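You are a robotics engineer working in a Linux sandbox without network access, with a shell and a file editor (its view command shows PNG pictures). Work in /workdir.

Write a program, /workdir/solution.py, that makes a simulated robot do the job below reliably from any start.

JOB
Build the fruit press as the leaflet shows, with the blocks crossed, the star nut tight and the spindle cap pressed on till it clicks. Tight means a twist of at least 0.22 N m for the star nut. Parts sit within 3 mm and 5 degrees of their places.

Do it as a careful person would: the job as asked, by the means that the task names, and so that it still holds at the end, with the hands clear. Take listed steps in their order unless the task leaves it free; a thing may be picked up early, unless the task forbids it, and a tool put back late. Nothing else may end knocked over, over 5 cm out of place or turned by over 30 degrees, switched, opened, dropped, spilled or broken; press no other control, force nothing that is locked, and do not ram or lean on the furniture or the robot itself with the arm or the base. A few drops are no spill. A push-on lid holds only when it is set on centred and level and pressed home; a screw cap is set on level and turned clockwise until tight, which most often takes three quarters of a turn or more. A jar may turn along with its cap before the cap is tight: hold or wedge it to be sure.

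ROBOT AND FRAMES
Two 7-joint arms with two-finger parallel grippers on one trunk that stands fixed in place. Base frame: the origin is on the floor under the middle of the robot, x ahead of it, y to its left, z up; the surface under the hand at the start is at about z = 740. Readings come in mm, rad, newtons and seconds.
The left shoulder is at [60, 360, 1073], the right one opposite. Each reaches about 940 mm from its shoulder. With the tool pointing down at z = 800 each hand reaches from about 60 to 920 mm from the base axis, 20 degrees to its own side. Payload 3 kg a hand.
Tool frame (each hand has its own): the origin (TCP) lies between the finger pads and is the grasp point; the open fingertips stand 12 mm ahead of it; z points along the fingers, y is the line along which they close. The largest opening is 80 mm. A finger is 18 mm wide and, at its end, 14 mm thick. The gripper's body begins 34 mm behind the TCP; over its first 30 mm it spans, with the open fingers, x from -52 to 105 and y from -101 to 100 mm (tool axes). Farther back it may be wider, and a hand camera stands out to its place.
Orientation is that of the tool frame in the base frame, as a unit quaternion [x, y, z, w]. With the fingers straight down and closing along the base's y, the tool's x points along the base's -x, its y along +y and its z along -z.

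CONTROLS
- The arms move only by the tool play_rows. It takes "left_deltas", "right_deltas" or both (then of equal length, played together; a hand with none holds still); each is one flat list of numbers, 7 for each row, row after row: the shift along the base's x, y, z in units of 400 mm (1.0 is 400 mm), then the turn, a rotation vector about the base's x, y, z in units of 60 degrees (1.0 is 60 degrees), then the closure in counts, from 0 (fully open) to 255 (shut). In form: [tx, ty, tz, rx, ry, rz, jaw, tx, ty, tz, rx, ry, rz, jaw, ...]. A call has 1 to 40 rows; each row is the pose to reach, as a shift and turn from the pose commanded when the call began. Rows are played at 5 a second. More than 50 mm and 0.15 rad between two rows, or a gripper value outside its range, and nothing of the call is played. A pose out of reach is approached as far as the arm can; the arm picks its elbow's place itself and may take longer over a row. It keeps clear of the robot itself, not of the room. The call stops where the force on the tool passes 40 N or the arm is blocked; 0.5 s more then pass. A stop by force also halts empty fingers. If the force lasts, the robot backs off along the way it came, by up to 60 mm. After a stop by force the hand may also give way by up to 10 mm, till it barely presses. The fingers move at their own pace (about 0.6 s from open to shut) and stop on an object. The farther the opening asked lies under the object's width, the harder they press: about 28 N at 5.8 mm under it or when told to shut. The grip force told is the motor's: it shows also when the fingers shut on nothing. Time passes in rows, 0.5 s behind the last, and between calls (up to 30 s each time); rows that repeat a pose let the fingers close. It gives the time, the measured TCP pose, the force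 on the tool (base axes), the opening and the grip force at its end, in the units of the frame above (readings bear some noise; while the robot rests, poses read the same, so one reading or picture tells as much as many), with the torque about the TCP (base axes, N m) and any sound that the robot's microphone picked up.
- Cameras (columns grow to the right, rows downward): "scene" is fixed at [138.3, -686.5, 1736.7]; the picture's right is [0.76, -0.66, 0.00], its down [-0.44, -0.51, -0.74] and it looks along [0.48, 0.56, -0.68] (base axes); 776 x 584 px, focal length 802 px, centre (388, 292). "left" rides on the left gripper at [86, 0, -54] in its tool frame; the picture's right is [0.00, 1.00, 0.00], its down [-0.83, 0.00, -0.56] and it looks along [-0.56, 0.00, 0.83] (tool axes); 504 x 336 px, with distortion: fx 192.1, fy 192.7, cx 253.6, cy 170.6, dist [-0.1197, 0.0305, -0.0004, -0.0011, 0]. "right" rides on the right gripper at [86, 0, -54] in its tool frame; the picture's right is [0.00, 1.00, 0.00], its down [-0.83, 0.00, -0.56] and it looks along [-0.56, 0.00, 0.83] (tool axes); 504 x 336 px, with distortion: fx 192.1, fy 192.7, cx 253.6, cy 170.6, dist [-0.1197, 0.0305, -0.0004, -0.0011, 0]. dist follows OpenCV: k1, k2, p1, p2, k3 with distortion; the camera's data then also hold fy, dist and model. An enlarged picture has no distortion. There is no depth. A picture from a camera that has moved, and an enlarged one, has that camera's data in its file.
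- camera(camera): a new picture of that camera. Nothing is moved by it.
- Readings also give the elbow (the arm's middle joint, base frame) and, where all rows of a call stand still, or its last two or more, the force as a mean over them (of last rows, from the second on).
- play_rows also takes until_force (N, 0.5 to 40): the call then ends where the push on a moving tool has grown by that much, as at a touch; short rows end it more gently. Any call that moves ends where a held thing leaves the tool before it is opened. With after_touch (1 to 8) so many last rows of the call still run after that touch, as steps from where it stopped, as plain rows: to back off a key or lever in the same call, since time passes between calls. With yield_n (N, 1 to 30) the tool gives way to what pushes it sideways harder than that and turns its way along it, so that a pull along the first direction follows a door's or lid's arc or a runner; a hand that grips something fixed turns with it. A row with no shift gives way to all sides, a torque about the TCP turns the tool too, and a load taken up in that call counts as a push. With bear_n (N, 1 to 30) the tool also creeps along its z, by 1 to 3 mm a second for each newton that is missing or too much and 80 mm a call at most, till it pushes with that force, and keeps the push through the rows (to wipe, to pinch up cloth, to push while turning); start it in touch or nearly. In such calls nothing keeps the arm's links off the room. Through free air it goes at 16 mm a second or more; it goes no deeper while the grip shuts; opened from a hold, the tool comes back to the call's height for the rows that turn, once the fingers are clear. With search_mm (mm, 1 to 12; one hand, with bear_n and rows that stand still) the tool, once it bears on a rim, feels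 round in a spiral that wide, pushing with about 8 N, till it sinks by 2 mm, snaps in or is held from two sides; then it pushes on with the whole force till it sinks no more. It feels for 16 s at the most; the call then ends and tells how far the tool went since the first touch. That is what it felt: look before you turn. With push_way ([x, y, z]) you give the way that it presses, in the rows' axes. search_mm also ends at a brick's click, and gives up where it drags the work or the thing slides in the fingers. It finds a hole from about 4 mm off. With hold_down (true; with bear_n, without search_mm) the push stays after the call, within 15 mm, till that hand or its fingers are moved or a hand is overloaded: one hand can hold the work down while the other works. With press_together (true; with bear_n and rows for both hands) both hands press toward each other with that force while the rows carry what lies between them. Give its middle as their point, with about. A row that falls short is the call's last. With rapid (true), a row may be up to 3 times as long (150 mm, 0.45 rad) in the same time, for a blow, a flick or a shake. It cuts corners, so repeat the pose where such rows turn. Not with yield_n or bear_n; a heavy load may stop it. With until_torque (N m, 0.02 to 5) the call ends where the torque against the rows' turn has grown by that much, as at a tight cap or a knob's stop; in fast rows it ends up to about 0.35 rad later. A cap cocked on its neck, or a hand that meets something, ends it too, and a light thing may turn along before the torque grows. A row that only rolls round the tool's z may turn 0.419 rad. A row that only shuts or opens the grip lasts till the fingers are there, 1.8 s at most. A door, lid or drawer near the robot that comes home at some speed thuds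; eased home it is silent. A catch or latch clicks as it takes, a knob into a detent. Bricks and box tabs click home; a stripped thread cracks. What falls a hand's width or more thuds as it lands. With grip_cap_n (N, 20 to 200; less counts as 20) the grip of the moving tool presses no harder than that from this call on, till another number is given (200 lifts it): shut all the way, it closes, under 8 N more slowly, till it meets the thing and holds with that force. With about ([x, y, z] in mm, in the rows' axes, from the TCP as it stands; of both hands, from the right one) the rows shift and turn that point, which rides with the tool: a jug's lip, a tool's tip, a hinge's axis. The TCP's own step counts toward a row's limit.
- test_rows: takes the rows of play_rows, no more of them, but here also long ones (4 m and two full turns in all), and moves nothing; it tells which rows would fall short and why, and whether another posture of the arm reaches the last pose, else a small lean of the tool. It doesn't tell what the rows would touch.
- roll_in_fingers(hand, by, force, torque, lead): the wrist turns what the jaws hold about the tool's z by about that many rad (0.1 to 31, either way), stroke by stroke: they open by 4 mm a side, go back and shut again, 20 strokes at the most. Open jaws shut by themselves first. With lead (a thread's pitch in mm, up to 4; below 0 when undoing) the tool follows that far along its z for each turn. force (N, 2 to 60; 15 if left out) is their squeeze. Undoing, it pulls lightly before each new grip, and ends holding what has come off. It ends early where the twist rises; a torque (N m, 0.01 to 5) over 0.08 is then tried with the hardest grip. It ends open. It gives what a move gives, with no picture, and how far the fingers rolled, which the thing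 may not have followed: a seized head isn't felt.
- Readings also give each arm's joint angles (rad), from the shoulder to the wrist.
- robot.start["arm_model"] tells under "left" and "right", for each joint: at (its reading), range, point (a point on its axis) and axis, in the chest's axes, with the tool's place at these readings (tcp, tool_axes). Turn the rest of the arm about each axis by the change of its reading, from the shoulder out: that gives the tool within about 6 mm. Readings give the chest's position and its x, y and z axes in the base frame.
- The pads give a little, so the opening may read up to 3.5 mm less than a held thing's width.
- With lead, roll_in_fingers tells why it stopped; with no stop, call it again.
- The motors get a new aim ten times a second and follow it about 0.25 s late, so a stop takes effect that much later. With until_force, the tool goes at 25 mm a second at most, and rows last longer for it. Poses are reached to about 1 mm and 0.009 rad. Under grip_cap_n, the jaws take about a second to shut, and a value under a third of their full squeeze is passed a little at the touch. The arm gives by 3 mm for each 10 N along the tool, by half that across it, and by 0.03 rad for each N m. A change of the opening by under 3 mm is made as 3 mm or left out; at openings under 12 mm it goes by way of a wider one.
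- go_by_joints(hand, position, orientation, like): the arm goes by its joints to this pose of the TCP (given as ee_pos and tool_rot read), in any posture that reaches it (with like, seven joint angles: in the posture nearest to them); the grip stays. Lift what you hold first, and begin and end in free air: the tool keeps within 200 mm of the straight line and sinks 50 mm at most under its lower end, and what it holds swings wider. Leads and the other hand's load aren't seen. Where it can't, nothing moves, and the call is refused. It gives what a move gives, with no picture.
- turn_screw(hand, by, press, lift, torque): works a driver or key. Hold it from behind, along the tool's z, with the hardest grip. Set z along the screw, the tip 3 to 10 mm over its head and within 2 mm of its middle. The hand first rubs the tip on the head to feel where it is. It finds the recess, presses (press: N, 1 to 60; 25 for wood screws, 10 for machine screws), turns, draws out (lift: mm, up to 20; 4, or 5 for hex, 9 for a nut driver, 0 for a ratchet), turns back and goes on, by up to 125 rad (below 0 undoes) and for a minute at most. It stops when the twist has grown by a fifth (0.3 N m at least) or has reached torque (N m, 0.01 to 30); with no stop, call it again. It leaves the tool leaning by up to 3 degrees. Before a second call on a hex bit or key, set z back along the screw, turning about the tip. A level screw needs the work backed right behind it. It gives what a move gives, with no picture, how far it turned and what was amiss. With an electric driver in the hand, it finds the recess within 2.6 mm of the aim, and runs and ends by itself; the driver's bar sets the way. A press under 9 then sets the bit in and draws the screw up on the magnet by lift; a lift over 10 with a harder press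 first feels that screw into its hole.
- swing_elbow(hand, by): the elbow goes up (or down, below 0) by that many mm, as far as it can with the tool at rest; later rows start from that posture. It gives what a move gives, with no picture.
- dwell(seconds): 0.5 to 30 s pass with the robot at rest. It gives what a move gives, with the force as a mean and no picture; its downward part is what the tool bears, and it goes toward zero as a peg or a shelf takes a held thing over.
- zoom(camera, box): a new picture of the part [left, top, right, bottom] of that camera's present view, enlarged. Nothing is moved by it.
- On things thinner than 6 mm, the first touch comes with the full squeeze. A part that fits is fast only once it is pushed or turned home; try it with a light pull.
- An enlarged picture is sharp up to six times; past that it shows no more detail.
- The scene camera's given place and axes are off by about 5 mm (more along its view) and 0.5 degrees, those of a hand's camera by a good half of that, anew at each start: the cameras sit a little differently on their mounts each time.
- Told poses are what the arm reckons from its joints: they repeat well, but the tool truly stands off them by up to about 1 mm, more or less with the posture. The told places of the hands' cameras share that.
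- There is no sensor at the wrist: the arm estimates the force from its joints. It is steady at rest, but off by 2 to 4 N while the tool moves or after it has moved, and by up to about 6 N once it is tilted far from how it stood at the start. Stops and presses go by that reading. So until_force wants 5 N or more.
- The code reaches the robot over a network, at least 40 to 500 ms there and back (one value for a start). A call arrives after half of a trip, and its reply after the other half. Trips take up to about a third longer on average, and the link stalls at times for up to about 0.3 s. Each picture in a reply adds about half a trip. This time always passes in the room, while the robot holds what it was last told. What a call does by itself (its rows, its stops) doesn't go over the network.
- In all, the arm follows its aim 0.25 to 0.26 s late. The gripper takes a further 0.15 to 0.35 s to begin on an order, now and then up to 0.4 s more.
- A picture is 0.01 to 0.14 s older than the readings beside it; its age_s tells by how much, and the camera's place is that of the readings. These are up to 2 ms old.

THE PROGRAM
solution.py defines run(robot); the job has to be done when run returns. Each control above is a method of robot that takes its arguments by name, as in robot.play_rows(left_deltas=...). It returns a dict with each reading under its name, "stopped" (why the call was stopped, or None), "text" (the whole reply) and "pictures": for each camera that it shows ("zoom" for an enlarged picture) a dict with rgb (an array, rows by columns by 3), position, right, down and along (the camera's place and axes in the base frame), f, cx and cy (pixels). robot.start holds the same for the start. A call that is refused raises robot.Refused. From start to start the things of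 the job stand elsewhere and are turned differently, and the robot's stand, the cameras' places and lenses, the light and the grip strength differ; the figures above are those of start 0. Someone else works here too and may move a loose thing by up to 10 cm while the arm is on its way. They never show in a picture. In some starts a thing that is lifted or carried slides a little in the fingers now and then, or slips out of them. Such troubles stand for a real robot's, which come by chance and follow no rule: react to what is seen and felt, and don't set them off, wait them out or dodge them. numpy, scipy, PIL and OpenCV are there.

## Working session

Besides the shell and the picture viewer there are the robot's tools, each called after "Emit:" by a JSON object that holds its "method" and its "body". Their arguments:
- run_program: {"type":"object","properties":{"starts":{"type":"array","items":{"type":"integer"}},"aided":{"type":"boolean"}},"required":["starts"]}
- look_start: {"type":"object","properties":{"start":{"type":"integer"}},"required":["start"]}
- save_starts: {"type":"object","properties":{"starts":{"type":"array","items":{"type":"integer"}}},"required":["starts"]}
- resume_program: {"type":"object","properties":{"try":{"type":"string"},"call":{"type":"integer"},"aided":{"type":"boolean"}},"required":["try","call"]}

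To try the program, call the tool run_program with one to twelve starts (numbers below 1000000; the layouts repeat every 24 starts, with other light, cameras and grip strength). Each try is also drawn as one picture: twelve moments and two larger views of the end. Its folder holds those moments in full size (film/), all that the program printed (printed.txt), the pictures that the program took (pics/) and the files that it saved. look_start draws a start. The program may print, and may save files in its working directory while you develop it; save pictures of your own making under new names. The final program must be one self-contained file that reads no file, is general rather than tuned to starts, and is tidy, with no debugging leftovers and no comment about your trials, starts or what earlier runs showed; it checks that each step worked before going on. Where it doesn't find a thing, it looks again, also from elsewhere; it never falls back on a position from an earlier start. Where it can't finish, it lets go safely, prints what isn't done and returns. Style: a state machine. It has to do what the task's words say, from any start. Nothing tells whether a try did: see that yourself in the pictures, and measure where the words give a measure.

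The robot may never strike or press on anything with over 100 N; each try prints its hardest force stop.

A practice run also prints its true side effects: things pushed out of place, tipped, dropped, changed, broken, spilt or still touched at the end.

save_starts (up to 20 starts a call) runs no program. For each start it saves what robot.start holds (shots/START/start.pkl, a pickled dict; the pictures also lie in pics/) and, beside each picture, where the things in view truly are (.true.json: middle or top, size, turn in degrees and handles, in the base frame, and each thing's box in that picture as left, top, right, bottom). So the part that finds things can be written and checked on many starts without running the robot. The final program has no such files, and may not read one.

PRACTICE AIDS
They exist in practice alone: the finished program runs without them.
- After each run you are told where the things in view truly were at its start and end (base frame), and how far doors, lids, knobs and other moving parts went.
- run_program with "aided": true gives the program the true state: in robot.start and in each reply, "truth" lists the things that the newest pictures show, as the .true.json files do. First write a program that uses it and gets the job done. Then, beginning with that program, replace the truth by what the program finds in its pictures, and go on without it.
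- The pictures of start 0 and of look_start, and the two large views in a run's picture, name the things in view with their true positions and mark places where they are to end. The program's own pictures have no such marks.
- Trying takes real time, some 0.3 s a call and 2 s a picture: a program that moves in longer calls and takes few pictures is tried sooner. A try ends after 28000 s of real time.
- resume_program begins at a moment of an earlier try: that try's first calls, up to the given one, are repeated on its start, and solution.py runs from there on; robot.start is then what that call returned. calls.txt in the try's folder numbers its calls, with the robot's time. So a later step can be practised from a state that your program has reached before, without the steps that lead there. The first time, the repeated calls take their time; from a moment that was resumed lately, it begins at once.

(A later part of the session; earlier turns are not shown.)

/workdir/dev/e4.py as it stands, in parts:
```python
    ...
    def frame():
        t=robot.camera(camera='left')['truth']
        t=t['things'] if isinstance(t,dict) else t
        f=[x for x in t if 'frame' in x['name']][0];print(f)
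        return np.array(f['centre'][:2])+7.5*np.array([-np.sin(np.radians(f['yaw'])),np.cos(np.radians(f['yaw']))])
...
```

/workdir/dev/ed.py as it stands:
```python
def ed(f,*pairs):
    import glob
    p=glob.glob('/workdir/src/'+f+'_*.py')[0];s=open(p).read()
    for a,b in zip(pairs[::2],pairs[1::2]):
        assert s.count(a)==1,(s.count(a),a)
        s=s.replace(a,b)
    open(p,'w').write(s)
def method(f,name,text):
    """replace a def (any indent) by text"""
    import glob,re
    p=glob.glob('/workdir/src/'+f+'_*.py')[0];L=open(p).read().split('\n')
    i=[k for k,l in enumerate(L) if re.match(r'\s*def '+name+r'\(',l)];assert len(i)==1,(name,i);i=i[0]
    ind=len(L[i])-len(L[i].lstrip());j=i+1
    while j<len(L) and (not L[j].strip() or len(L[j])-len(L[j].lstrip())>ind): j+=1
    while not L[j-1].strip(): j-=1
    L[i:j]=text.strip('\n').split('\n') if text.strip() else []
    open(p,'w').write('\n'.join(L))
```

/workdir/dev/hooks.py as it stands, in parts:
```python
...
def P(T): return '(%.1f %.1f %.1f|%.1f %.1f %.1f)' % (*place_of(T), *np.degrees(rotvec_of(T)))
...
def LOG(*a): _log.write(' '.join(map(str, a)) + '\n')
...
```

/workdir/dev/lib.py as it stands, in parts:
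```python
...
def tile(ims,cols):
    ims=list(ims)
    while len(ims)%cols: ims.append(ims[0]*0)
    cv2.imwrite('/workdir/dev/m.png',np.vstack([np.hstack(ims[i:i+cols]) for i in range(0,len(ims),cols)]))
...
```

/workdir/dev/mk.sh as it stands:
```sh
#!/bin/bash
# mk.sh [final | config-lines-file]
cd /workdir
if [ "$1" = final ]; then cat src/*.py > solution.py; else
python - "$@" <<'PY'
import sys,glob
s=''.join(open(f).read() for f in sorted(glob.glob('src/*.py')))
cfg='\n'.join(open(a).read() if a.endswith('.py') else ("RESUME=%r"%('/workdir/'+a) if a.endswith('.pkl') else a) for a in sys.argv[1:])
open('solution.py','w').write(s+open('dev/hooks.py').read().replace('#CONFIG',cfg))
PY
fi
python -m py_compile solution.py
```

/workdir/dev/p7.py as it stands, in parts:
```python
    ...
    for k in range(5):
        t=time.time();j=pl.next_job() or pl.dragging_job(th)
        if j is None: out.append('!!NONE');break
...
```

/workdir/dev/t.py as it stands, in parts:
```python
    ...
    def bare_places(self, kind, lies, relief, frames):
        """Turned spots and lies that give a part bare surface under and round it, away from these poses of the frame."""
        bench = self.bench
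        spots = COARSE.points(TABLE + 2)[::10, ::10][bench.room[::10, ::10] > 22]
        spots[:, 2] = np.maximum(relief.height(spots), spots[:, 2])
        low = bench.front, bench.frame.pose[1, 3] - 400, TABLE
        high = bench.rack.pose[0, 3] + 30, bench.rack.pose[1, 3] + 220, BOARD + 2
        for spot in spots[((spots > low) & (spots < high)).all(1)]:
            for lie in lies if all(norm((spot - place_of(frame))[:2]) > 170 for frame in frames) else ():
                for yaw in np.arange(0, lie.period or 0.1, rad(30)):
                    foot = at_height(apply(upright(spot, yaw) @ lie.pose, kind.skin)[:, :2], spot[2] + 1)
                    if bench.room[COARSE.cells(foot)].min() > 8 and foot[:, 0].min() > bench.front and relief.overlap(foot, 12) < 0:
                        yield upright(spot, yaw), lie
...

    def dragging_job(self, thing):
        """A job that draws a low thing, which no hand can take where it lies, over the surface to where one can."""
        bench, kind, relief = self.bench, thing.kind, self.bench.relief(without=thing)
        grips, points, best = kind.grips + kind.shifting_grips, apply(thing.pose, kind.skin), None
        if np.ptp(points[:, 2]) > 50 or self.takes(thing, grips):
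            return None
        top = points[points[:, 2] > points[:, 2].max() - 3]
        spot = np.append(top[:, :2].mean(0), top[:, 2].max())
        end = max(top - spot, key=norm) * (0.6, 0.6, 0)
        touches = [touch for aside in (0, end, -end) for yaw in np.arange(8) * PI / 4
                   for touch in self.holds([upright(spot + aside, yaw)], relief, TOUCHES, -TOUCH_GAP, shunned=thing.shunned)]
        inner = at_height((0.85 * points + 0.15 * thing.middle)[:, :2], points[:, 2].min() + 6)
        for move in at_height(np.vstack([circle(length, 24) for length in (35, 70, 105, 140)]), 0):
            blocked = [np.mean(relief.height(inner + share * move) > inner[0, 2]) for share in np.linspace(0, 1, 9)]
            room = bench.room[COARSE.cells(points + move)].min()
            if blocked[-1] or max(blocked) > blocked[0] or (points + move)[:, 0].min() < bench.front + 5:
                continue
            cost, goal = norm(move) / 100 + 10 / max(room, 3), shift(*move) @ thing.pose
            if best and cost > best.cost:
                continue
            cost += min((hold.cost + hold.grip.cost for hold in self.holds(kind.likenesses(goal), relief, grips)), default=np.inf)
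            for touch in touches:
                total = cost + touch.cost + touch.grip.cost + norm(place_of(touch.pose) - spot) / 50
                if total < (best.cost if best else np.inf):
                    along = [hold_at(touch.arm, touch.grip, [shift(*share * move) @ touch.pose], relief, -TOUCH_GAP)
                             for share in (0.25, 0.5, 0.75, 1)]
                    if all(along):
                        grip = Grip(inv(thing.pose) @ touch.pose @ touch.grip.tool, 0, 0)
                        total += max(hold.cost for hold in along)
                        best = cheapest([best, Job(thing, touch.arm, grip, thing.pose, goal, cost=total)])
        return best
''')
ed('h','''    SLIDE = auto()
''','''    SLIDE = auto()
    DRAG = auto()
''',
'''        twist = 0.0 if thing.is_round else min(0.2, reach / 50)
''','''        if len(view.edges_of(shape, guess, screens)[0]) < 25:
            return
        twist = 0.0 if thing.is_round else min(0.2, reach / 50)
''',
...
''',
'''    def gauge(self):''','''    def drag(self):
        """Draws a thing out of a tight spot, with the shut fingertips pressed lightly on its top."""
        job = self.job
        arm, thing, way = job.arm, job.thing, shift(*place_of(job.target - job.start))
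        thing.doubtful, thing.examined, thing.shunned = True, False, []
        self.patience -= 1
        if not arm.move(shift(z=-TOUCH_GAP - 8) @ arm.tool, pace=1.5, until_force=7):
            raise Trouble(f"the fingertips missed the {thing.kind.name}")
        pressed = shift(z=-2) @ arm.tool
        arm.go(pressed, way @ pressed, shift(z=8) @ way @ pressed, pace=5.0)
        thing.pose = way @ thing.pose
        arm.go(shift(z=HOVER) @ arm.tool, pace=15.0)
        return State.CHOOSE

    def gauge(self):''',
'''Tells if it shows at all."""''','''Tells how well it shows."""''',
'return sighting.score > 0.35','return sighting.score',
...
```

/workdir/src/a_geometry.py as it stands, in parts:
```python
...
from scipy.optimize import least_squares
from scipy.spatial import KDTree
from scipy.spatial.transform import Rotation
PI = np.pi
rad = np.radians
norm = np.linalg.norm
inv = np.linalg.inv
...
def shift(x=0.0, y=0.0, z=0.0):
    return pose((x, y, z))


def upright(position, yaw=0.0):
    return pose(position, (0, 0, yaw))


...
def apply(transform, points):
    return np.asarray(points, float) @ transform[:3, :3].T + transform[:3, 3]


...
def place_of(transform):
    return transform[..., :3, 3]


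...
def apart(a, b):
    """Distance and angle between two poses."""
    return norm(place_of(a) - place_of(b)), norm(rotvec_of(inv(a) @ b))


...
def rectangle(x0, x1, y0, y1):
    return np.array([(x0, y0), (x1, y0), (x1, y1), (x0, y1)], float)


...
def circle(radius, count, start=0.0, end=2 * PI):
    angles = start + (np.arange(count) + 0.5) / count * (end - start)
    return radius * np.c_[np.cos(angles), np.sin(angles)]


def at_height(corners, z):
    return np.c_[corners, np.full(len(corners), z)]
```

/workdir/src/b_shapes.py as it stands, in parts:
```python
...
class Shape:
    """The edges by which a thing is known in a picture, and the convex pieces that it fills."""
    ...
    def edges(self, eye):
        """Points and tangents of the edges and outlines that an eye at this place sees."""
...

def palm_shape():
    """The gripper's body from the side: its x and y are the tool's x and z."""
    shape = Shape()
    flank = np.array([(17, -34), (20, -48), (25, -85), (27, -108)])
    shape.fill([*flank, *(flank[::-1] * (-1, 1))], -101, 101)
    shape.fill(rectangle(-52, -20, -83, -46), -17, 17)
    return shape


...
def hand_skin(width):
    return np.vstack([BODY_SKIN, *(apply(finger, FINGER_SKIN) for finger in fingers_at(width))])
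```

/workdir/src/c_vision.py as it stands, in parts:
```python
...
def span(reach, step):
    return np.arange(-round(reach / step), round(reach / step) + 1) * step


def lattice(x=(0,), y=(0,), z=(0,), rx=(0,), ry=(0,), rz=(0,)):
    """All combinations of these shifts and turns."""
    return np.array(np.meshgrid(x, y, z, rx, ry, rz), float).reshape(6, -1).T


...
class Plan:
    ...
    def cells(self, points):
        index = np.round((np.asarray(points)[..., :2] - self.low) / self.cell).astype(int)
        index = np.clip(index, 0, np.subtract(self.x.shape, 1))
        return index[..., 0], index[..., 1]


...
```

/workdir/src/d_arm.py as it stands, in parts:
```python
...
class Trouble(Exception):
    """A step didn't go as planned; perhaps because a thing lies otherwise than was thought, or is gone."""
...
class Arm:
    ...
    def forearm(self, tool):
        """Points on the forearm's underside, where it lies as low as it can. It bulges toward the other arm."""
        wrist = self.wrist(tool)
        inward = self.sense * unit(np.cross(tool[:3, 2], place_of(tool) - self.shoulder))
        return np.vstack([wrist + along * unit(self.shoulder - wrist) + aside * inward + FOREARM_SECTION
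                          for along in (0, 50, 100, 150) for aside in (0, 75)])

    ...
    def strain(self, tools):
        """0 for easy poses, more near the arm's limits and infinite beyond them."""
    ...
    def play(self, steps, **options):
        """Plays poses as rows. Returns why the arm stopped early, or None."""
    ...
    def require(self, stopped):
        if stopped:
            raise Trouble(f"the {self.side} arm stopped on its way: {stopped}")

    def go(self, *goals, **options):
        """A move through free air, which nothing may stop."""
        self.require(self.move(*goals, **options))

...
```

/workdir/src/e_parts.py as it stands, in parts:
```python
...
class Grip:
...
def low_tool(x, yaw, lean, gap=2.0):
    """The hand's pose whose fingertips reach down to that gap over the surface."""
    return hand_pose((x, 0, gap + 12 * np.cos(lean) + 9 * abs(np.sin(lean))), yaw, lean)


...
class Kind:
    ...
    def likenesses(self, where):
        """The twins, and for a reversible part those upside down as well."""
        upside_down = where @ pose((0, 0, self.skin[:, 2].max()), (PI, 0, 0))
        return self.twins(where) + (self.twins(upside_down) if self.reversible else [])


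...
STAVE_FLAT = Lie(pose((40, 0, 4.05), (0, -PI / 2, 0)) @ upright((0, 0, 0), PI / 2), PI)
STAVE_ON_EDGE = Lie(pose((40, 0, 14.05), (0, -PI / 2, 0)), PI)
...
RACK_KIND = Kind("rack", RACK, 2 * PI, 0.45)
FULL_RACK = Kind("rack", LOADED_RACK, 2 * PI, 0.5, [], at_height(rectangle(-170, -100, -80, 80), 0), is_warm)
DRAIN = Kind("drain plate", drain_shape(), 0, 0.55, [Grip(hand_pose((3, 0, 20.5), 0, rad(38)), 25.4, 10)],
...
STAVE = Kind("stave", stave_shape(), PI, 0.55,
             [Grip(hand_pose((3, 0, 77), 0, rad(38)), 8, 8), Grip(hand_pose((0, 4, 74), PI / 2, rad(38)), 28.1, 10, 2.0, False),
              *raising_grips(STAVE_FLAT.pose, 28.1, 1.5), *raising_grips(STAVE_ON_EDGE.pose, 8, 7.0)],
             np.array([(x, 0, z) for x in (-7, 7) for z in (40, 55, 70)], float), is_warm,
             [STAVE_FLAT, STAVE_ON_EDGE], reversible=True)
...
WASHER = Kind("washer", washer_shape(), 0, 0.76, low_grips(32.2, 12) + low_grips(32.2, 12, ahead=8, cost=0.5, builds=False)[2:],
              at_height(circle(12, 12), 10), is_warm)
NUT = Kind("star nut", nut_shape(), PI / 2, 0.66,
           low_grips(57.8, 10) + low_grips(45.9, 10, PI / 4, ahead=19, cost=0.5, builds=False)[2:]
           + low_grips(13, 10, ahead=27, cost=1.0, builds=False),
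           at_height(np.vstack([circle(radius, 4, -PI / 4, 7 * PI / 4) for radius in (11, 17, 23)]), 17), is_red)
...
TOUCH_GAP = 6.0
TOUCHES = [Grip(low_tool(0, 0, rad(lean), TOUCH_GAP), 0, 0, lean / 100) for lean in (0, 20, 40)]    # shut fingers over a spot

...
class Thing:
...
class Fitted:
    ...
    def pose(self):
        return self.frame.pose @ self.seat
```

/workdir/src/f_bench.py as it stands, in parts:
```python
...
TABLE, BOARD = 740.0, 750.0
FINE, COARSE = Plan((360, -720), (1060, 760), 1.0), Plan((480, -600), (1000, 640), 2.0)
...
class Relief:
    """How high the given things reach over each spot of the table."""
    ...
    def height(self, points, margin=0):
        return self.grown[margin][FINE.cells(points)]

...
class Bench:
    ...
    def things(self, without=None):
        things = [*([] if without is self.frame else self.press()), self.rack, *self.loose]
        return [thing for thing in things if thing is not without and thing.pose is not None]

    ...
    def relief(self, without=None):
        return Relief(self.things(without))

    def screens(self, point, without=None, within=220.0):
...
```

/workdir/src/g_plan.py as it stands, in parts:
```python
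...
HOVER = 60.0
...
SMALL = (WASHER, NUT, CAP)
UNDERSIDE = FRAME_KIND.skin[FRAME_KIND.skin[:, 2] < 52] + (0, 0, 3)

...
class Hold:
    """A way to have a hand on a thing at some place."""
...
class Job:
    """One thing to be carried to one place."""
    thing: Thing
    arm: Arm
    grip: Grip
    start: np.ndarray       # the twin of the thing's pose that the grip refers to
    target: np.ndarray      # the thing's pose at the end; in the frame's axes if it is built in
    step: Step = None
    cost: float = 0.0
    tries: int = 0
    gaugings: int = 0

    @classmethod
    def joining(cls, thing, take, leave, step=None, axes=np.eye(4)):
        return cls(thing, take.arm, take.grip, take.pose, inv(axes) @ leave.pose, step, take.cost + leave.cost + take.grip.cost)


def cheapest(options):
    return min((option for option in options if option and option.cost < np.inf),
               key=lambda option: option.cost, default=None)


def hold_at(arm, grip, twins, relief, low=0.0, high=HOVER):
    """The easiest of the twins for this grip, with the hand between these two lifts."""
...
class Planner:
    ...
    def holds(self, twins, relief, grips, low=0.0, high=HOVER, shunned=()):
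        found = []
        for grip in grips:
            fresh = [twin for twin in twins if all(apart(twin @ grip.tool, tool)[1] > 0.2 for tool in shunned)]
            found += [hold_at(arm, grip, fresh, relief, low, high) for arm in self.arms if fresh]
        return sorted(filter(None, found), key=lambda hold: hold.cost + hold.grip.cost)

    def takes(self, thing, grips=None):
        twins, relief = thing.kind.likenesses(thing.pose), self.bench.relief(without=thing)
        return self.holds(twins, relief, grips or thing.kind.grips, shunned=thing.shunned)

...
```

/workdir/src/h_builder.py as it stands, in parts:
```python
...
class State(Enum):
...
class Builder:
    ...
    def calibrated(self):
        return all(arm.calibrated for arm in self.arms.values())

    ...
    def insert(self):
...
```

```bash
cd /workdir/dev; export OMP_NUM_THREADS=1 OPENBLAS_NUM_THREADS=1; python - <<'E'
from ed import *
ed('b','''def palm_shape():''','''def stand_shape():
    """The room kept for the leaflet's stand, which leans back beyond the parts; in the rack's axes."""
    shape = Shape()
    for back in range(0, 130, 10):
        shape.pieces.append((rectangle(200 + back, 340, -500, -70), -10, 10 + 2 * back))
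    return shape


def palm_shape():''')
ed('e','''FULL_RACK = Kind''','''STAND = Kind("leaflet's stand", stand_shape(), 2 * PI, 1.0)
FULL_RACK = Kind''',
'''TOUCHES = [Grip(low_tool(0, 0, rad(lean), TOUCH_GAP), 0, 0, lean / 100) for lean in (0, 20, 40)]    # shut fingers over a spot''',
'''TOUCHES = [Grip(low_tool(0, 0, rad(lean), TOUCH_GAP), 0, 0, abs(lean) / 100) for lean in (-28, 0, 20, 40)]  # shut jaws over a spot''')
ed('f','''        return Relief(self.things(without))
''','''        return Relief(self.things(without) + [Thing(STAND, self.rack.pose)] * (self.rack.pose is not None))
''')
ed('g','''        low = bench.front, bench.frame.pose[1, 3] - 400, TABLE
        high = bench.rack.pose[0, 3] + 30, bench.rack.pose[1, 3] + 220, BOARD + 2
        for spot in spots[((spots > low) & (spots < high)).all(1)]:
''','''        x, y, z = (spots - place_of(bench.rack.pose)).T
        for spot in spots[(x < 30) & (y > np.maximum(x + 80, 0) - 690) & (y < 220) & (z < 2)]:
''')
method('g','dragging_job','''
    def dragging_job(self, thing):
        """A job that draws a low thing, which no hand can take where it lies, over the surface to where one can."""
        kind, relief, best = thing.kind, self.bench.relief(without=thing), None
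        grips, points = kind.grips + kind.shifting_grips, apply(thing.pose, kind.skin)
        if np.ptp(points[:, 2]) > 50 or self.takes(thing, grips):
            return None
        top = points[points[:, 2] > points[:, 2].max() - 3]
        spot = np.append(top[:, :2].mean(0), top[:, 2].max())
        end = max(top - spot, key=norm) * (0.7, 0.7, 0)
        touches = [touch for aside in (0, end, -end) for yaw in np.arange(16) * PI / 8
                   for touch in self.holds([upright(spot + aside, yaw)], relief, TOUCHES, -TOUCH_GAP, shunned=thing.shunned)]
        for touch in touches:
            touch.cost += touch.grip.cost + norm(place_of(touch.pose) - spot) / 50
        for cost, move in self.open_ways(thing, relief) if touches else ():
            if best and cost > best.cost:
                break
            goal = shift(*move) @ thing.pose
            cost += min((hold.cost + hold.grip.cost for hold in self.holds(kind.likenesses(goal), relief, grips)), default=np.inf)
            for touch in sorted(touches, key=lambda touch: touch.cost):
                if cost + touch.cost < (best.cost if best else np.inf):
                    along = [hold_at(touch.arm, touch.grip, [shift(*share * move) @ touch.pose], relief, -TOUCH_GAP)
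                             for share in np.linspace(1, 0, int(norm(move) / 15), endpoint=False)]
                    if all(along):
                        grip = Grip(inv(thing.pose) @ touch.pose @ touch.grip.tool, 0, 0)
                        total = cost + touch.cost + max(hold.cost for hold in along)
                        best = cheapest([best, Job(thing, touch.arm, grip, thing.pose, goal, cost=total)])
        return best

    def open_ways(self, thing, relief):
        """Costs and straight moves by which the thing can slide, the cheapest first; it is dear to cross unexplained edges."""
        bench, known, ways = self.bench, self.bench.relief(), []
        points = apply(thing.pose, thing.kind.skin)
        foot = at_height((0.85 * points + 0.15 * thing.middle)[::4, :2], points[:, 2].min() + 6)
        for move in at_height(np.vstack([circle(length, 36) for length in range(35, 220, 35)]), 0):
            trail = foot + np.linspace(0, 1, int(norm(move) / 5))[:, None, None] * move
            blocked = (relief.height(trail) > foot[0, 2]).mean(1)
            strange = (bench.room[COARSE.cells(trail)] == 0) & (known.height(trail, 12) <= TABLE)
            if not blocked[-1] and blocked.max() <= blocked[0] and (points + move)[:, 0].min() > bench.front + 5:
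                ways.append((norm(move) / 100 + 8 * strange.any(0).mean(), move))
        return sorted(ways, key=lambda way: way[0])
''')
E
(timeout 550 python p7.py 033_start56 1 25 > /tmp/a.txt 2>&1 &); timeout 550 python p7.py 033_start50 2 25 > /tmp/b.txt 2>&1; sleep 15; cat /tmp/a.txt /tmp/b.txt | grep -E "DRAG|NONE|Err"
```

```text
edge rel frame [ 46. -99.] rack [ -91. -377.] y-6 rDRAG:1.7[2s] r18:3.3[2s] r5:4.0[1s] r0:1.3[0s]
flat rel frame [122. -37.] rack [ -14. -315.] y11 rDRAG:5.2[2s] r10:4.4[2s] r3:3.9[1s] r0:1.2[0s]
flat rel frame [  4. 120.] rack [-132. -158.] y-172 lDRAG:4.2[2s] l7:4.7[3s] l3:4.1[1s] r0:1.3[0s]
edge rel frame [ 86. -38.] rack [ -50. -316.] y-104 rDRAG:5.5[2s] r4:4.4[1s] r0:1.2[0s]
edge rel frame [153.  -5.] rack [  17. -284.] y23 lDRAG:4.3[3s] l14:3.5[4s] l5:3.8[1s] r0:1.3[0s]
flat rel frame [ 42. 114.] rack [ -94. -165.] y158 lDRAG:6.6[2s] l12:4.6[3s] l3:4.1[1s] r0:1.3[0s]
flat rel frame [178. 125.] rack [  42. -153.] y-180 lDRAG:2.8[2s] l12:3.8[3s] l3:4.1[1s] r0:1.3[0s]
flat rel frame [ 88. -89.] rack [ -49. -367.] y-150 rDRAG:4.1[2s] r11:4.2[2s] r3:3.9[1s] r0:1.2[0s]
edge rel frame [ 82. 107.] rack [ -54. -172.] y123 lDRAG:2.4[2s] l14:3.9[3s] l5:3.8[1s] r0:1.3[0s]
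edge rel frame [104. -77.] rack [ -33. -355.] y63 rDRAG:3.5[2s] r4:4.8[1s] r0:1.2[0s]
flat rel frame [110.  -9.] rack [ -27. -287.] y57 !!NONE
edge rel frame [118. 130.] rack [ -19. -149.] y176 lDRAG:1.4[2s] l14:3.4[4s] l5:3.8[1s] r0:1.3[0s]
flat rel frame [ 83. 120.] rack [ -54. -159.] y-173 lDRAG:2.3[2s] l10:3.7[3s] l3:4.1[1s] r0:1.3[0s]
edge rel frame [233. 216.] rack [ 96. -63.] y-94 !!NONE
edge rel frame [ 38. 117.] rack [ -98. -161.] y-21 lDRAG:2.3[2s] l4:4.7[1s] r0:1.3[0s]
edge rel frame [39. 92.] rack [ -97. -186.] y-10 lDRAG:2.8[2s] l18:3.4[2s] l5:3.8[1s] r0:1.3[0s]
edge rel frame [238. 172.] rack [ 114. -120.] y-142 lDRAG:3.5[1s] l4:8.4[1s] r0:0.9[0s]
flat rel frame [ 89. 116.] rack [ -35. -177.] y164 lDRAG:2.6[2s] l10:4.4[2s] l3:3.3[2s] r0:0.9[0s]
flat rel frame [-40. 116.] rack [-164. -176.] y168 lDRAG:9.5[1s] l10:5.6[2s] l3:3.3[2s] r0:0.9[0s]
flat rel frame [128.  57.] rack [   4. -235.] y157 lDRAG:8.5[3s] l8:6.5[2s] l3:3.3[2s] r0:0.9[0s]
flat rel frame [ 17. 134.] rack [-107. -159.] y-162 lDRAG:4.0[1s] l13:4.3[2s] l3:3.3[2s] r0:0.9[0s]
flat rel frame [ 16. 116.] rack [-108. -177.] y-142 lDRAG:6.0[1s] l7:7.5[2s] l3:3.3[2s] r0:0.9[0s]
flat rel frame [140. -86.] rack [  16. -378.] y59 rDRAG:1.8[2s] r3:4.0[1s] r0:0.9[0s]
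edge rel frame [183. -34.] rack [  59. -327.] y53 rDRAG:3.8[2s] r4:4.4[1s] r0:0.9[0s]
flat rel frame [263. 210.] rack [139. -82.] y75 !!NONE
flat rel frame [  87. -102.] rack [ -37. -395.] y-150 rDRAG:3.0[2s] r6:4.3[2s] r3:3.2[1s] r0:0.9[0s]
flat rel frame [183. -39.] rack [  59. -332.] y154 rDRAG:3.7[2s] r8:3.6[2s] r3:3.2[1s] r0:0.9[0s]
flat rel frame [-38. 115.] rack [-162. -178.] y-140 !!NONE
flat rel frame [ 19. 126.] rack [-105. -167.] y164 lDRAG:12.2[3s] l10:4.6[3s] l3:3.3[2s] r0:0.9[0s]
edge rel frame [70. 92.] rack [ -54. -201.] y-1 lDRAG:2.1[1s] l18:3.9[4s] l5:3.1[2s] r0:0.9[0s]
flat rel frame [91. 65.] rack [ -33. -228.] y136 !!NONE
```

```bash
cd /workdir/dev; export OMP_NUM_THREADS=1 OPENBLAS_NUM_THREADS=1; python - <<'E'
from ed import *
ed('a','''from scipy.spatial import KDTree''','''from scipy.sparse.csgraph import dijkstra
from scipy.spatial import KDTree''')
ed('g','''    gaugings: int = 0
''','''    gaugings: int = 0
    path: np.ndarray = None     # the shifts by which it gets there, if it is dragged
''','''UNDERSIDE = ''','''DRAGS = lattice(span(240, 10), span(240, 10))[:, :3]      # the shifts that a drag may pass through; the middle one is none
DRAG_LINKS = KDTree(DRAGS).sparse_distance_matrix(KDTree(DRAGS), 15).tocsr()
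UNDERSIDE = ''')
method('g','open_ways','''
    def sliding_tolls(self, thing, relief):
        """What a mm of way costs at each of the drag's shifts; more where the thing meets edges that nothing known explains."""
        bench, points = self.bench, apply(thing.pose, thing.kind.skin)
        feet = at_height((0.85 * points + 0.15 * thing.middle)[::4, :2], points[:, 2].min() + 6) + DRAGS[:, None]
        blocked = (relief.height(feet) > feet[..., 2]).mean(1)
        strange = (bench.room[COARSE.cells(feet)] == 0) & (bench.relief().height(feet, 12) <= TABLE)
        passable = (blocked <= blocked[len(DRAGS) // 2]) & (feet[..., 0].min(1) > bench.front + 8)
        return np.where(passable, 0.01 + 0.3 * strange.mean(1) + blocked, np.inf)

    def touches(self, thing, relief):
        """The ways to have shut fingertips over the middle or an end of the thing's top."""
        points = apply(thing.pose, thing.kind.skin)
        top = points[points[:, 2] > points[:, 2].max() - 3]
        spot = np.append(top[:, :2].mean(0), top[:, 2].max())
        end = max(top - spot, key=norm) * (0.7, 0.7, 0)
        return [Hold(hold.cost + hold.grip.cost + norm(aside) / 30, hold.arm, hold.grip, hold.pose)
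                for aside in (0 * end, end, -end) for yaw in np.arange(16) * PI / 8
                for hold in self.holds([upright(spot + aside, yaw)], relief, TOUCHES, -TOUCH_GAP, shunned=thing.shunned)]
''')
method('g','dragging_job','''
    def dragging_job(self, thing):
        """A job that draws a low thing, which no hand can take where it lies, over the surface to where one can."""
        kind, relief, grips = thing.kind, self.bench.relief(without=thing), thing.kind.grips + thing.kind.shifting_grips
        if np.ptp(apply(thing.pose, kind.skin)[:, 2]) > 50 or self.takes(thing, grips):
            return None
        tolls, touches, routes, best = self.sliding_tolls(thing, relief), self.touches(thing, relief), [], None
        for touch in touches:
            tool = shift(z=-TOUCH_GAP) @ touch.pose @ touch.grip.tool
            tools = np.tile(tool, (len(DRAGS), 1, 1))
            tools[:, :3, 3] += DRAGS
            hands = np.vstack([apply(tool, hand_skin(0))[::3], touch.arm.forearm(tool)[::2]]) + DRAGS[:, None]
            extra = touch.arm.strain(tools) / 100 + sum(toll * (relief.height(hands, margin) > hands[..., 2]).any(1)
                                                       for margin, toll in ((6, 0.05), (1, 1e3)))
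            routes.append(dijkstra(DRAG_LINKS.multiply(np.minimum(tolls + extra, 1e3)), indices=len(DRAGS) // 2,
                                   return_predecessors=True))
        costs = np.array([touch.cost + route[0] for touch, route in zip(touches, routes)] or [tolls + np.inf])
        for node in sorted(np.flatnonzero(~(DRAGS % 30).any(1)), key=costs.min(0).item):
            choice, goal = costs[:, node].argmin(), shift(*DRAGS[node]) @ thing.pose
            if costs[choice, node] > (best.cost if best else 100):
                break
            for take in self.holds(kind.likenesses(goal), relief, grips)[:1]:
                touch, nodes = touches[choice], [node]
                while nodes[0] != len(DRAGS) // 2:
                    nodes.insert(0, routes[choice][1][nodes[0]])
                grip, cost = Grip(inv(thing.pose) @ touch.pose @ touch.grip.tool, 0, 0), costs[choice, node] + take.cost
                best = cheapest([best, Job(thing, touch.arm, grip, thing.pose, goal, cost=cost + take.grip.cost, path=DRAGS[nodes])])
        return best
''')
method('h','drag','''
    def drag(self):
        """Draws a thing out of a tight spot, with the shut fingertips pressed lightly on its top."""
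        arm, thing, path = self.job.arm, self.job.thing, self.job.path
        thing.doubtful, thing.examined, thing.shunned = True, False, []
        self.patience -= 1
        if not arm.move(shift(z=-TOUCH_GAP - 8) @ arm.tool, pace=1.5, until_force=7):
            raise Trouble(f"the fingertips missed the {thing.kind.name}")
        start = arm.tool
        steps = [shift(*way - (0, 0, 2)) @ start for way in np.vstack([path[:1], np.repeat(path, 2, axis=0)])]
        stopped = arm.play([*steps, *[shift(z=8) @ steps[-1]] * 2])
        thing.pose = shift(*place_of(arm.tool - start)[:2]) @ thing.pose
        arm.go(shift(z=HOVER) @ arm.tool, pace=15.0)
        arm.require(stopped)
        return State.CHOOSE
''')
E
(timeout 570 python p7.py 033_start56 1 25 > /tmp/a.txt 2>&1 &); timeout 570 python p7.py 033_start50 2 25 > /tmp/b.txt 2>&1; sleep 5; cat /tmp/a.txt /tmp/b.txt | grep -E "DRAG|NONE|Err"; wc -l /tmp/[ab].txt
```

```text
edge rel frame [ 46. -99.] rack [ -91. -377.] y-6 rDRAG:1.8[4s] r18:3.3[2s] r5:4.0[1s] r0:1.3[0s]
flat rel frame [122. -37.] rack [ -14. -315.] y11 rDRAG:5.6[1s] r10:4.4[1s] r3:3.9[1s] r0:1.2[0s]
flat rel frame [  4. 120.] rack [-132. -158.] y-172 lDRAG:5.4[3s] l13:5.2[2s] l3:4.1[1s] r0:1.3[0s]
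edge rel frame [ 86. -38.] rack [ -50. -316.] y-104 rDRAG:5.6[2s] r4:4.4[1s] r0:1.2[0s]
edge rel frame [153.  -5.] rack [  17. -284.] y23 lDRAG:4.1[2s] l20:3.4[4s] l5:3.8[1s] r0:1.3[0s]
flat rel frame [ 42. 114.] rack [ -94. -165.] y158 lDRAG:7.4[3s] l12:5.8[3s] l3:4.1[1s] r0:1.3[0s]
flat rel frame [178. 125.] rack [  42. -153.] y-180 lDRAG:2.6[7s] l12:3.8[3s] l3:4.1[1s] r0:1.3[0s]
flat rel frame [ 88. -89.] rack [ -49. -367.] y-150 rDRAG:3.3[5s] r3:4.1[1s] r0:1.2[0s]
edge rel frame [ 82. 107.] rack [ -54. -172.] y123 lDRAG:2.8[8s] l14:4.2[4s] l4:3.8[1s] r0:1.3[0s]
edge rel frame [104. -77.] rack [ -33. -355.] y63 rDRAG:3.0[8s] r4:4.7[1s] r0:1.2[0s]
flat rel frame [110.  -9.] rack [ -27. -287.] y57 !!NONE
edge rel frame [118. 130.] rack [ -19. -149.] y176 lDRAG:1.4[14s] l18:3.5[4s] l5:3.8[1s] r0:1.3[0s]
flat rel frame [ 83. 120.] rack [ -54. -159.] y-173 lDRAG:2.1[4s] l10:3.8[2s] l3:4.1[2s] r0:1.3[0s]
edge rel frame [233. 216.] rack [ 96. -63.] y-94 lDRAG:3.8[7s] l21:4.0[4s] l5:3.8[1s] r0:1.3[0s]
edge rel frame [238. 172.] rack [ 114. -120.] y-142 lDRAG:3.1[4s] l20:4.0[2s] l5:3.1[1s] r0:0.9[0s]
flat rel frame [ 89. 116.] rack [ -35. -177.] y164 lDRAG:2.3[4s] l10:4.2[2s] l3:3.3[2s] r0:0.9[0s]
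flat rel frame [-40. 116.] rack [-164. -176.] y168 lDRAG:10.5[8s] l10:4.0[3s] l3:3.3[2s] r0:0.9[0s]
flat rel frame [128.  57.] rack [   4. -235.] y157 lDRAG:6.1[2s] l10:4.4[3s] l3:3.3[2s] r0:0.9[0s]
flat rel frame [ 17. 134.] rack [-107. -159.] y-162 lDRAG:5.0[9s] l13:5.1[2s] l3:3.3[2s] r0:0.9[0s]
flat rel frame [ 16. 116.] rack [-108. -177.] y-142 lDRAG:6.1[4s] l8:4.3[4s] l3:3.3[2s] r0:0.9[0s]
flat rel frame [140. -86.] rack [  16. -378.] y59 rDRAG:2.1[6s] r3:3.7[1s] r0:0.9[0s]
edge rel frame [183. -34.] rack [  59. -327.] y53 rDRAG:3.4[5s] r4:4.0[1s] r0:0.9[0s]
flat rel frame [263. 210.] rack [139. -82.] y75 !!NONE
flat rel frame [  87. -102.] rack [ -37. -395.] y-150 rDRAG:2.6[6s] r6:3.6[2s] r3:3.2[1s] r0:0.9[0s]
flat rel frame [183. -39.] rack [  59. -332.] y154 rDRAG:3.3[2s] r10:3.6[2s] r3:3.2[1s] r0:0.9[0s]
flat rel frame [-38. 115.] rack [-162. -178.] y-140 lDRAG:9.5[6s] l7:4.2[3s] l3:3.3[2s] r0:0.9[0s]
flat rel frame [ 19. 126.] rack [-105. -167.] y164 lDRAG:7.6[6s] l10:4.7[3s] l3:3.3[2s] r0:0.9[0s]
edge rel frame [70. 92.] rack [ -54. -201.] y-1 lDRAG:2.1[5s] l18:3.9[3s] l5:3.1[2s] r0:0.9[0s]
flat rel frame [91. 65.] rack [ -33. -228.] y136 !!NONE
  23 /tmp/a.txt
  25 /tmp/b.txt
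  48 total
```

```bash
cd /workdir/dev; export OMP_NUM_THREADS=1 OPENBLAS_NUM_THREADS=1; cat > x8.py <<'E'
# experiment: forced drags
_choose = Builder.choose
PLAN = {}
def forced(self, thing, lean, path, yaw=None, which=0):
    rel = self.bench.relief(without=thing)
    ts = [t for t in self.planner.touches(thing, rel) if t.grip is TOUCHES[lean] and t.arm.side == 'left']
    ts = [t for t in ts if (norm((place_of(t.pose) - thing.middle)[:2]) > 10) == bool(which)] or ts
    ts = [t for t in ts if all(hold_at(t.arm, t.grip, [shift(*p) @ t.pose], rel, -TOUCH_GAP) for p in path)]
    t = cheapest(ts)
    if t is None: LOG('!! no touch', thing.kind.name, lean); return None
    return Job(thing, t.arm, Grip(inv(thing.pose) @ t.pose @ t.grip.tool, 0, 0), thing.pose, shift(*path[-1]) @ thing.pose, path=np.array(path, float))
def line(*legs):
    out = [np.zeros(3)]
    for dx, dy, n in legs:
        for _ in range(n): out.append(out[-1] + (dx, dy, 0))
    return out
def choose(self):
    b = self.bench
    if not self.calibrated() or b.rack.pose is None or self.held is not None: return _choose(self)
    k = PLAN.setdefault('k', 0); self.patience = 30
    last = PLAN.get('thing')
    if last is not None and last.pose is None:
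        last = PLAN['thing'] = next((t for t in b.loose[::-1] if t.kind is last.kind), None)
    if last is not None and last.doubtful: self.suspect = last; return State.EXAMINE
    if last is not None and PLAN.get('want') is not None:
        LOG('!! RESULT', last.kind.name, 'wanted', P(PLAN['want']), 'got', P(last.pose), 'miss', (last.middle - Thing(last.kind, PLAN['want']).middle).round(1), 'turn %.0f' % np.degrees(apart(last.pose, PLAN['want'])[1])); PLAN['want'] = None
    PLAN['k'] += 1; R = place_of(b.rack.pose)
    stave = next(t for t in b.loose if t.kind is STAVE) if k < 3 else last
    if k in (0, 1):
        th = next(t for t in b.loose if t.kind is (NUT, WASHER)[k])
        job = self.planner.dragging_job(th) or forced(self, th, 3 - k, line((-10 if th.pose[0, 3] > 700 else 10, 0, 4)))
    elif k == 2:
        th = min((t for t in b.loose if t.kind is STAVE), key=lambda t: t.pose[0, 3] - t.pose[1, 3]); rel = b.relief(without=th)
        lie = STAVE_FLAT if b.frame.pose[1, 3] > 50 else STAVE_ON_EDGE
        places = [tw for yaw in np.arange(12) * PI / 6 for tw in STAVE.likenesses(upright((660, R[1] + 230, TABLE), yaw) @ lie.pose)]
        job = cheapest(leave and Job.joining(th, take, leave) for take in self.planner.takes(th) if take.arm.side == 'left' for leave in [hold_at(take.arm, take.grip, places, rel)])
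        if job is None:
            th.pose = th.pose; take = [t for t in self.planner.takes(th) if t.arm.side == 'left'][0]
            job = Job(th, take.arm, take.grip, take.pose, shift(660 - th.pose[0, 3], R[1] + 230 - th.pose[1, 3], -10) @ take.pose)
    elif k < 7:
        th = last
        job = forced(self, th, k - 3, line((10, 0, 6), (0, 10, 2)) if k % 2 else line((-10, -10, 2), (-10, 0, 4)), which=k in (4, 5))
    else: return State.LEAVE
    if job is None: return State.CHOOSE
    PLAN['thing'], PLAN['want'] = job.thing, job.target
    self.job, self.suspect, job.thing.pose = job, job.thing, job.start
    return State.PICK
Builder.choose = choose
E
./mk.sh dev/x8.py
```

```text
(no output)
```

Emit:
{"method": "run_program", "body": {"starts": [55,59]}}

```text
start 55: the program ran to its end; ended at 515 s after 240 calls; force stops 2, the hardest at 40 N; side effects: none; picture: runs/034_start55/film.png
truly, at the start (base frame, mm): fruit press frame middle [735.0, 60.0, 833.0], turned -90.0 degrees; press stave middle [820.0, 440.0, 790.0], turned 0.0 degrees; press stave middle [820.0, 390.0, 790.0], turned 0.0 degrees; press stave middle [820.0, 340.0, 790.0], turned 0.0 degrees; press stave middle [820.0, 290.0, 790.0], turned 0.0 degrees; press stave middle [820.0, 240.0, 790.0], turned 0.0 degrees; press stave middle [745.0, 440.0, 790.0], turned 0.0 degrees; press stave middle [745.0, 390.0, 790.0], turned 0.0 degrees; press stave middle [745.0, 340.0, 790.0], turned 0.0 degrees; press stave middle [745.0, 290.0, 790.0], turned 0.0 degrees; press stave middle [745.0, 240.0, 790.0], turned 0.0 degrees; drain plate middle [801.0, -148.0, 753.0], turned -90.0 degrees; half plate middle [830.0, -275.0, 767.0], turned -90.0 degrees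; press block middle [701.0, -148.0, 753.0], turned -90.0 degrees; half plate middle [750.0, -275.0, 767.0], turned -90.0 degrees; press block middle [636.0, -148.0, 753.0], turned -90.0 degrees
truly, at the end (base frame, mm): fruit press frame middle [735.0, 60.0, 833.0], turned -90.0 degrees; press stave middle [820.0, 441.0, 790.0], turned 0.0 degrees; press stave middle [820.0, 390.0, 790.0], turned 0.0 degrees; press stave middle [820.0, 340.0, 790.0], turned 0.0 degrees; press stave middle [820.0, 290.0, 790.0], turned 0.0 degrees; press stave middle [820.0, 240.0, 790.0], turned 0.0 degrees; press stave middle [744.0, 439.0, 790.0], turned 0.0 degrees; press stave middle [745.0, 390.0, 790.0], turned 0.0 degrees; press stave middle [745.0, 340.0, 790.0], turned 0.0 degrees; press stave middle [745.0, 290.0, 790.0], turned 0.0 degrees; press stave middle [745.0, 240.0, 790.0], turned 0.0 degrees; drain plate middle [801.0, -148.0, 753.0], turned -90.0 degrees; half plate middle [830.0, -275.0, 767.0], turned -90.0 degrees; press block middle [701.0, -148.0, 753.0], turned -90.0 degrees; half plate middle [750.0, -275.0, 767.0], turned -90.0 degrees; press block middle [636.0, -148.0, 753.0], turned -90.0 degrees
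set_down: the left arm stopped on its way: stopped in row 5 (left hand): the arm was blocked (hand on something outside); the commanded pose is now the measured one
set_down: the left arm stopped on its way: stopped in row 5 (left hand): the arm was blocked; the commanded pose is now the measured one
set_down: the left arm stopped on its way: stopped in row 5 (left hand): the arm was blocked; the commanded pose is now the measured one
Not done: 1 x drain plate not in place; 2 x half plate not in place; 10 x stave not in place; 2 x block not in place; 1 x washer not in place; 1 x star nut not in place; 1 x spindle cap not in place; the star nut is not tight; the cap has not clicked
built 0 calls 240 t 515.5

start 59: the program ran to its end; ended at 629 s after 263 calls; force stops 1, the hardest at 40 N; side effects: none; picture: runs/034_start59/film.png
truly, at the start (base frame, mm): fruit press frame middle [745.0, 46.0, 833.0], turned -95.0 degrees; press stave middle [788.0, 445.0, 790.0], turned 2.0 degrees; press stave middle [790.0, 395.0, 790.0], turned 2.0 degrees; press stave middle [792.0, 345.0, 790.0], turned 2.0 degrees; press stave middle [793.0, 295.0, 790.0], turned 2.0 degrees; press stave middle [795.0, 245.0, 790.0], turned 2.0 degrees; press stave middle [713.0, 442.0, 790.0], turned 2.0 degrees; press stave middle [715.0, 392.0, 790.0], turned 2.0 degrees; press stave middle [717.0, 342.0, 790.0], turned 2.0 degrees; press stave middle [719.0, 292.0, 790.0], turned 2.0 degrees; press stave middle [720.0, 242.0, 790.0], turned 2.0 degrees; drain plate middle [817.0, -149.0, 753.0], turned -89.0 degrees; half plate middle [849.0, -275.0, 767.0], turned -89.0 degrees; press block middle [717.0, -151.0, 753.0], turned -89.0 degrees; half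 plate middle [769.0, -277.0, 767.0], turned -89.0 degrees; press block middle [652.0, -152.0, 753.0], turned -89.0 degrees
truly, at the end (base frame, mm): fruit press frame middle [745.0, 46.0, 833.0], turned -95.0 degrees; press stave middle [792.0, 445.0, 790.0], turned 2.0 degrees; press stave middle [793.0, 395.0, 790.0], turned 1.0 degrees; press stave middle [794.0, 345.0, 790.0], turned 1.0 degrees; press stave middle [795.0, 295.0, 790.0], turned 1.0 degrees; press stave middle [797.0, 245.0, 790.0], turned 1.0 degrees; press stave middle [717.0, 443.0, 790.0], turned 2.0 degrees; press stave middle [718.0, 393.0, 790.0], turned 2.0 degrees; press stave middle [719.0, 343.0, 790.0], turned 2.0 degrees; press stave middle [720.0, 293.0, 790.0], turned 2.0 degrees; press stave middle [722.0, 243.0, 790.0], turned 2.0 degrees; drain plate middle [817.0, -149.0, 753.0], turned -89.0 degrees; half plate middle [849.0, -275.0, 767.0], turned -89.0 degrees; press block middle [717.0, -151.0, 753.0], turned -89.0 degrees; half plate middle [769.0, -277.0, 767.0], turned -89.0 degrees; press block middle [652.0, -152.0, 753.0], turned -89.0 degrees
set_down: the left arm stopped on its way: it fell short
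gauge: the left arm stopped on its way: it fell short
gauge: the left arm stopped on its way: it fell short
drag: the left arm stopped on its way: stopped in row 10 (left hand): the force on the tool passed its limit at 40 N (the readings are from after the stop); the commanded pose is now the measured one
examine: the stave is not there
Not done: 1 x drain plate not in place; 2 x half plate not in place; 10 x stave not in place; 2 x block not in place; 1 x washer not in place; 1 x star nut not in place; 1 x spindle cap not in place; the star nut is not tight; the cap has not clicked
built 0 calls 263 t 628.8
```

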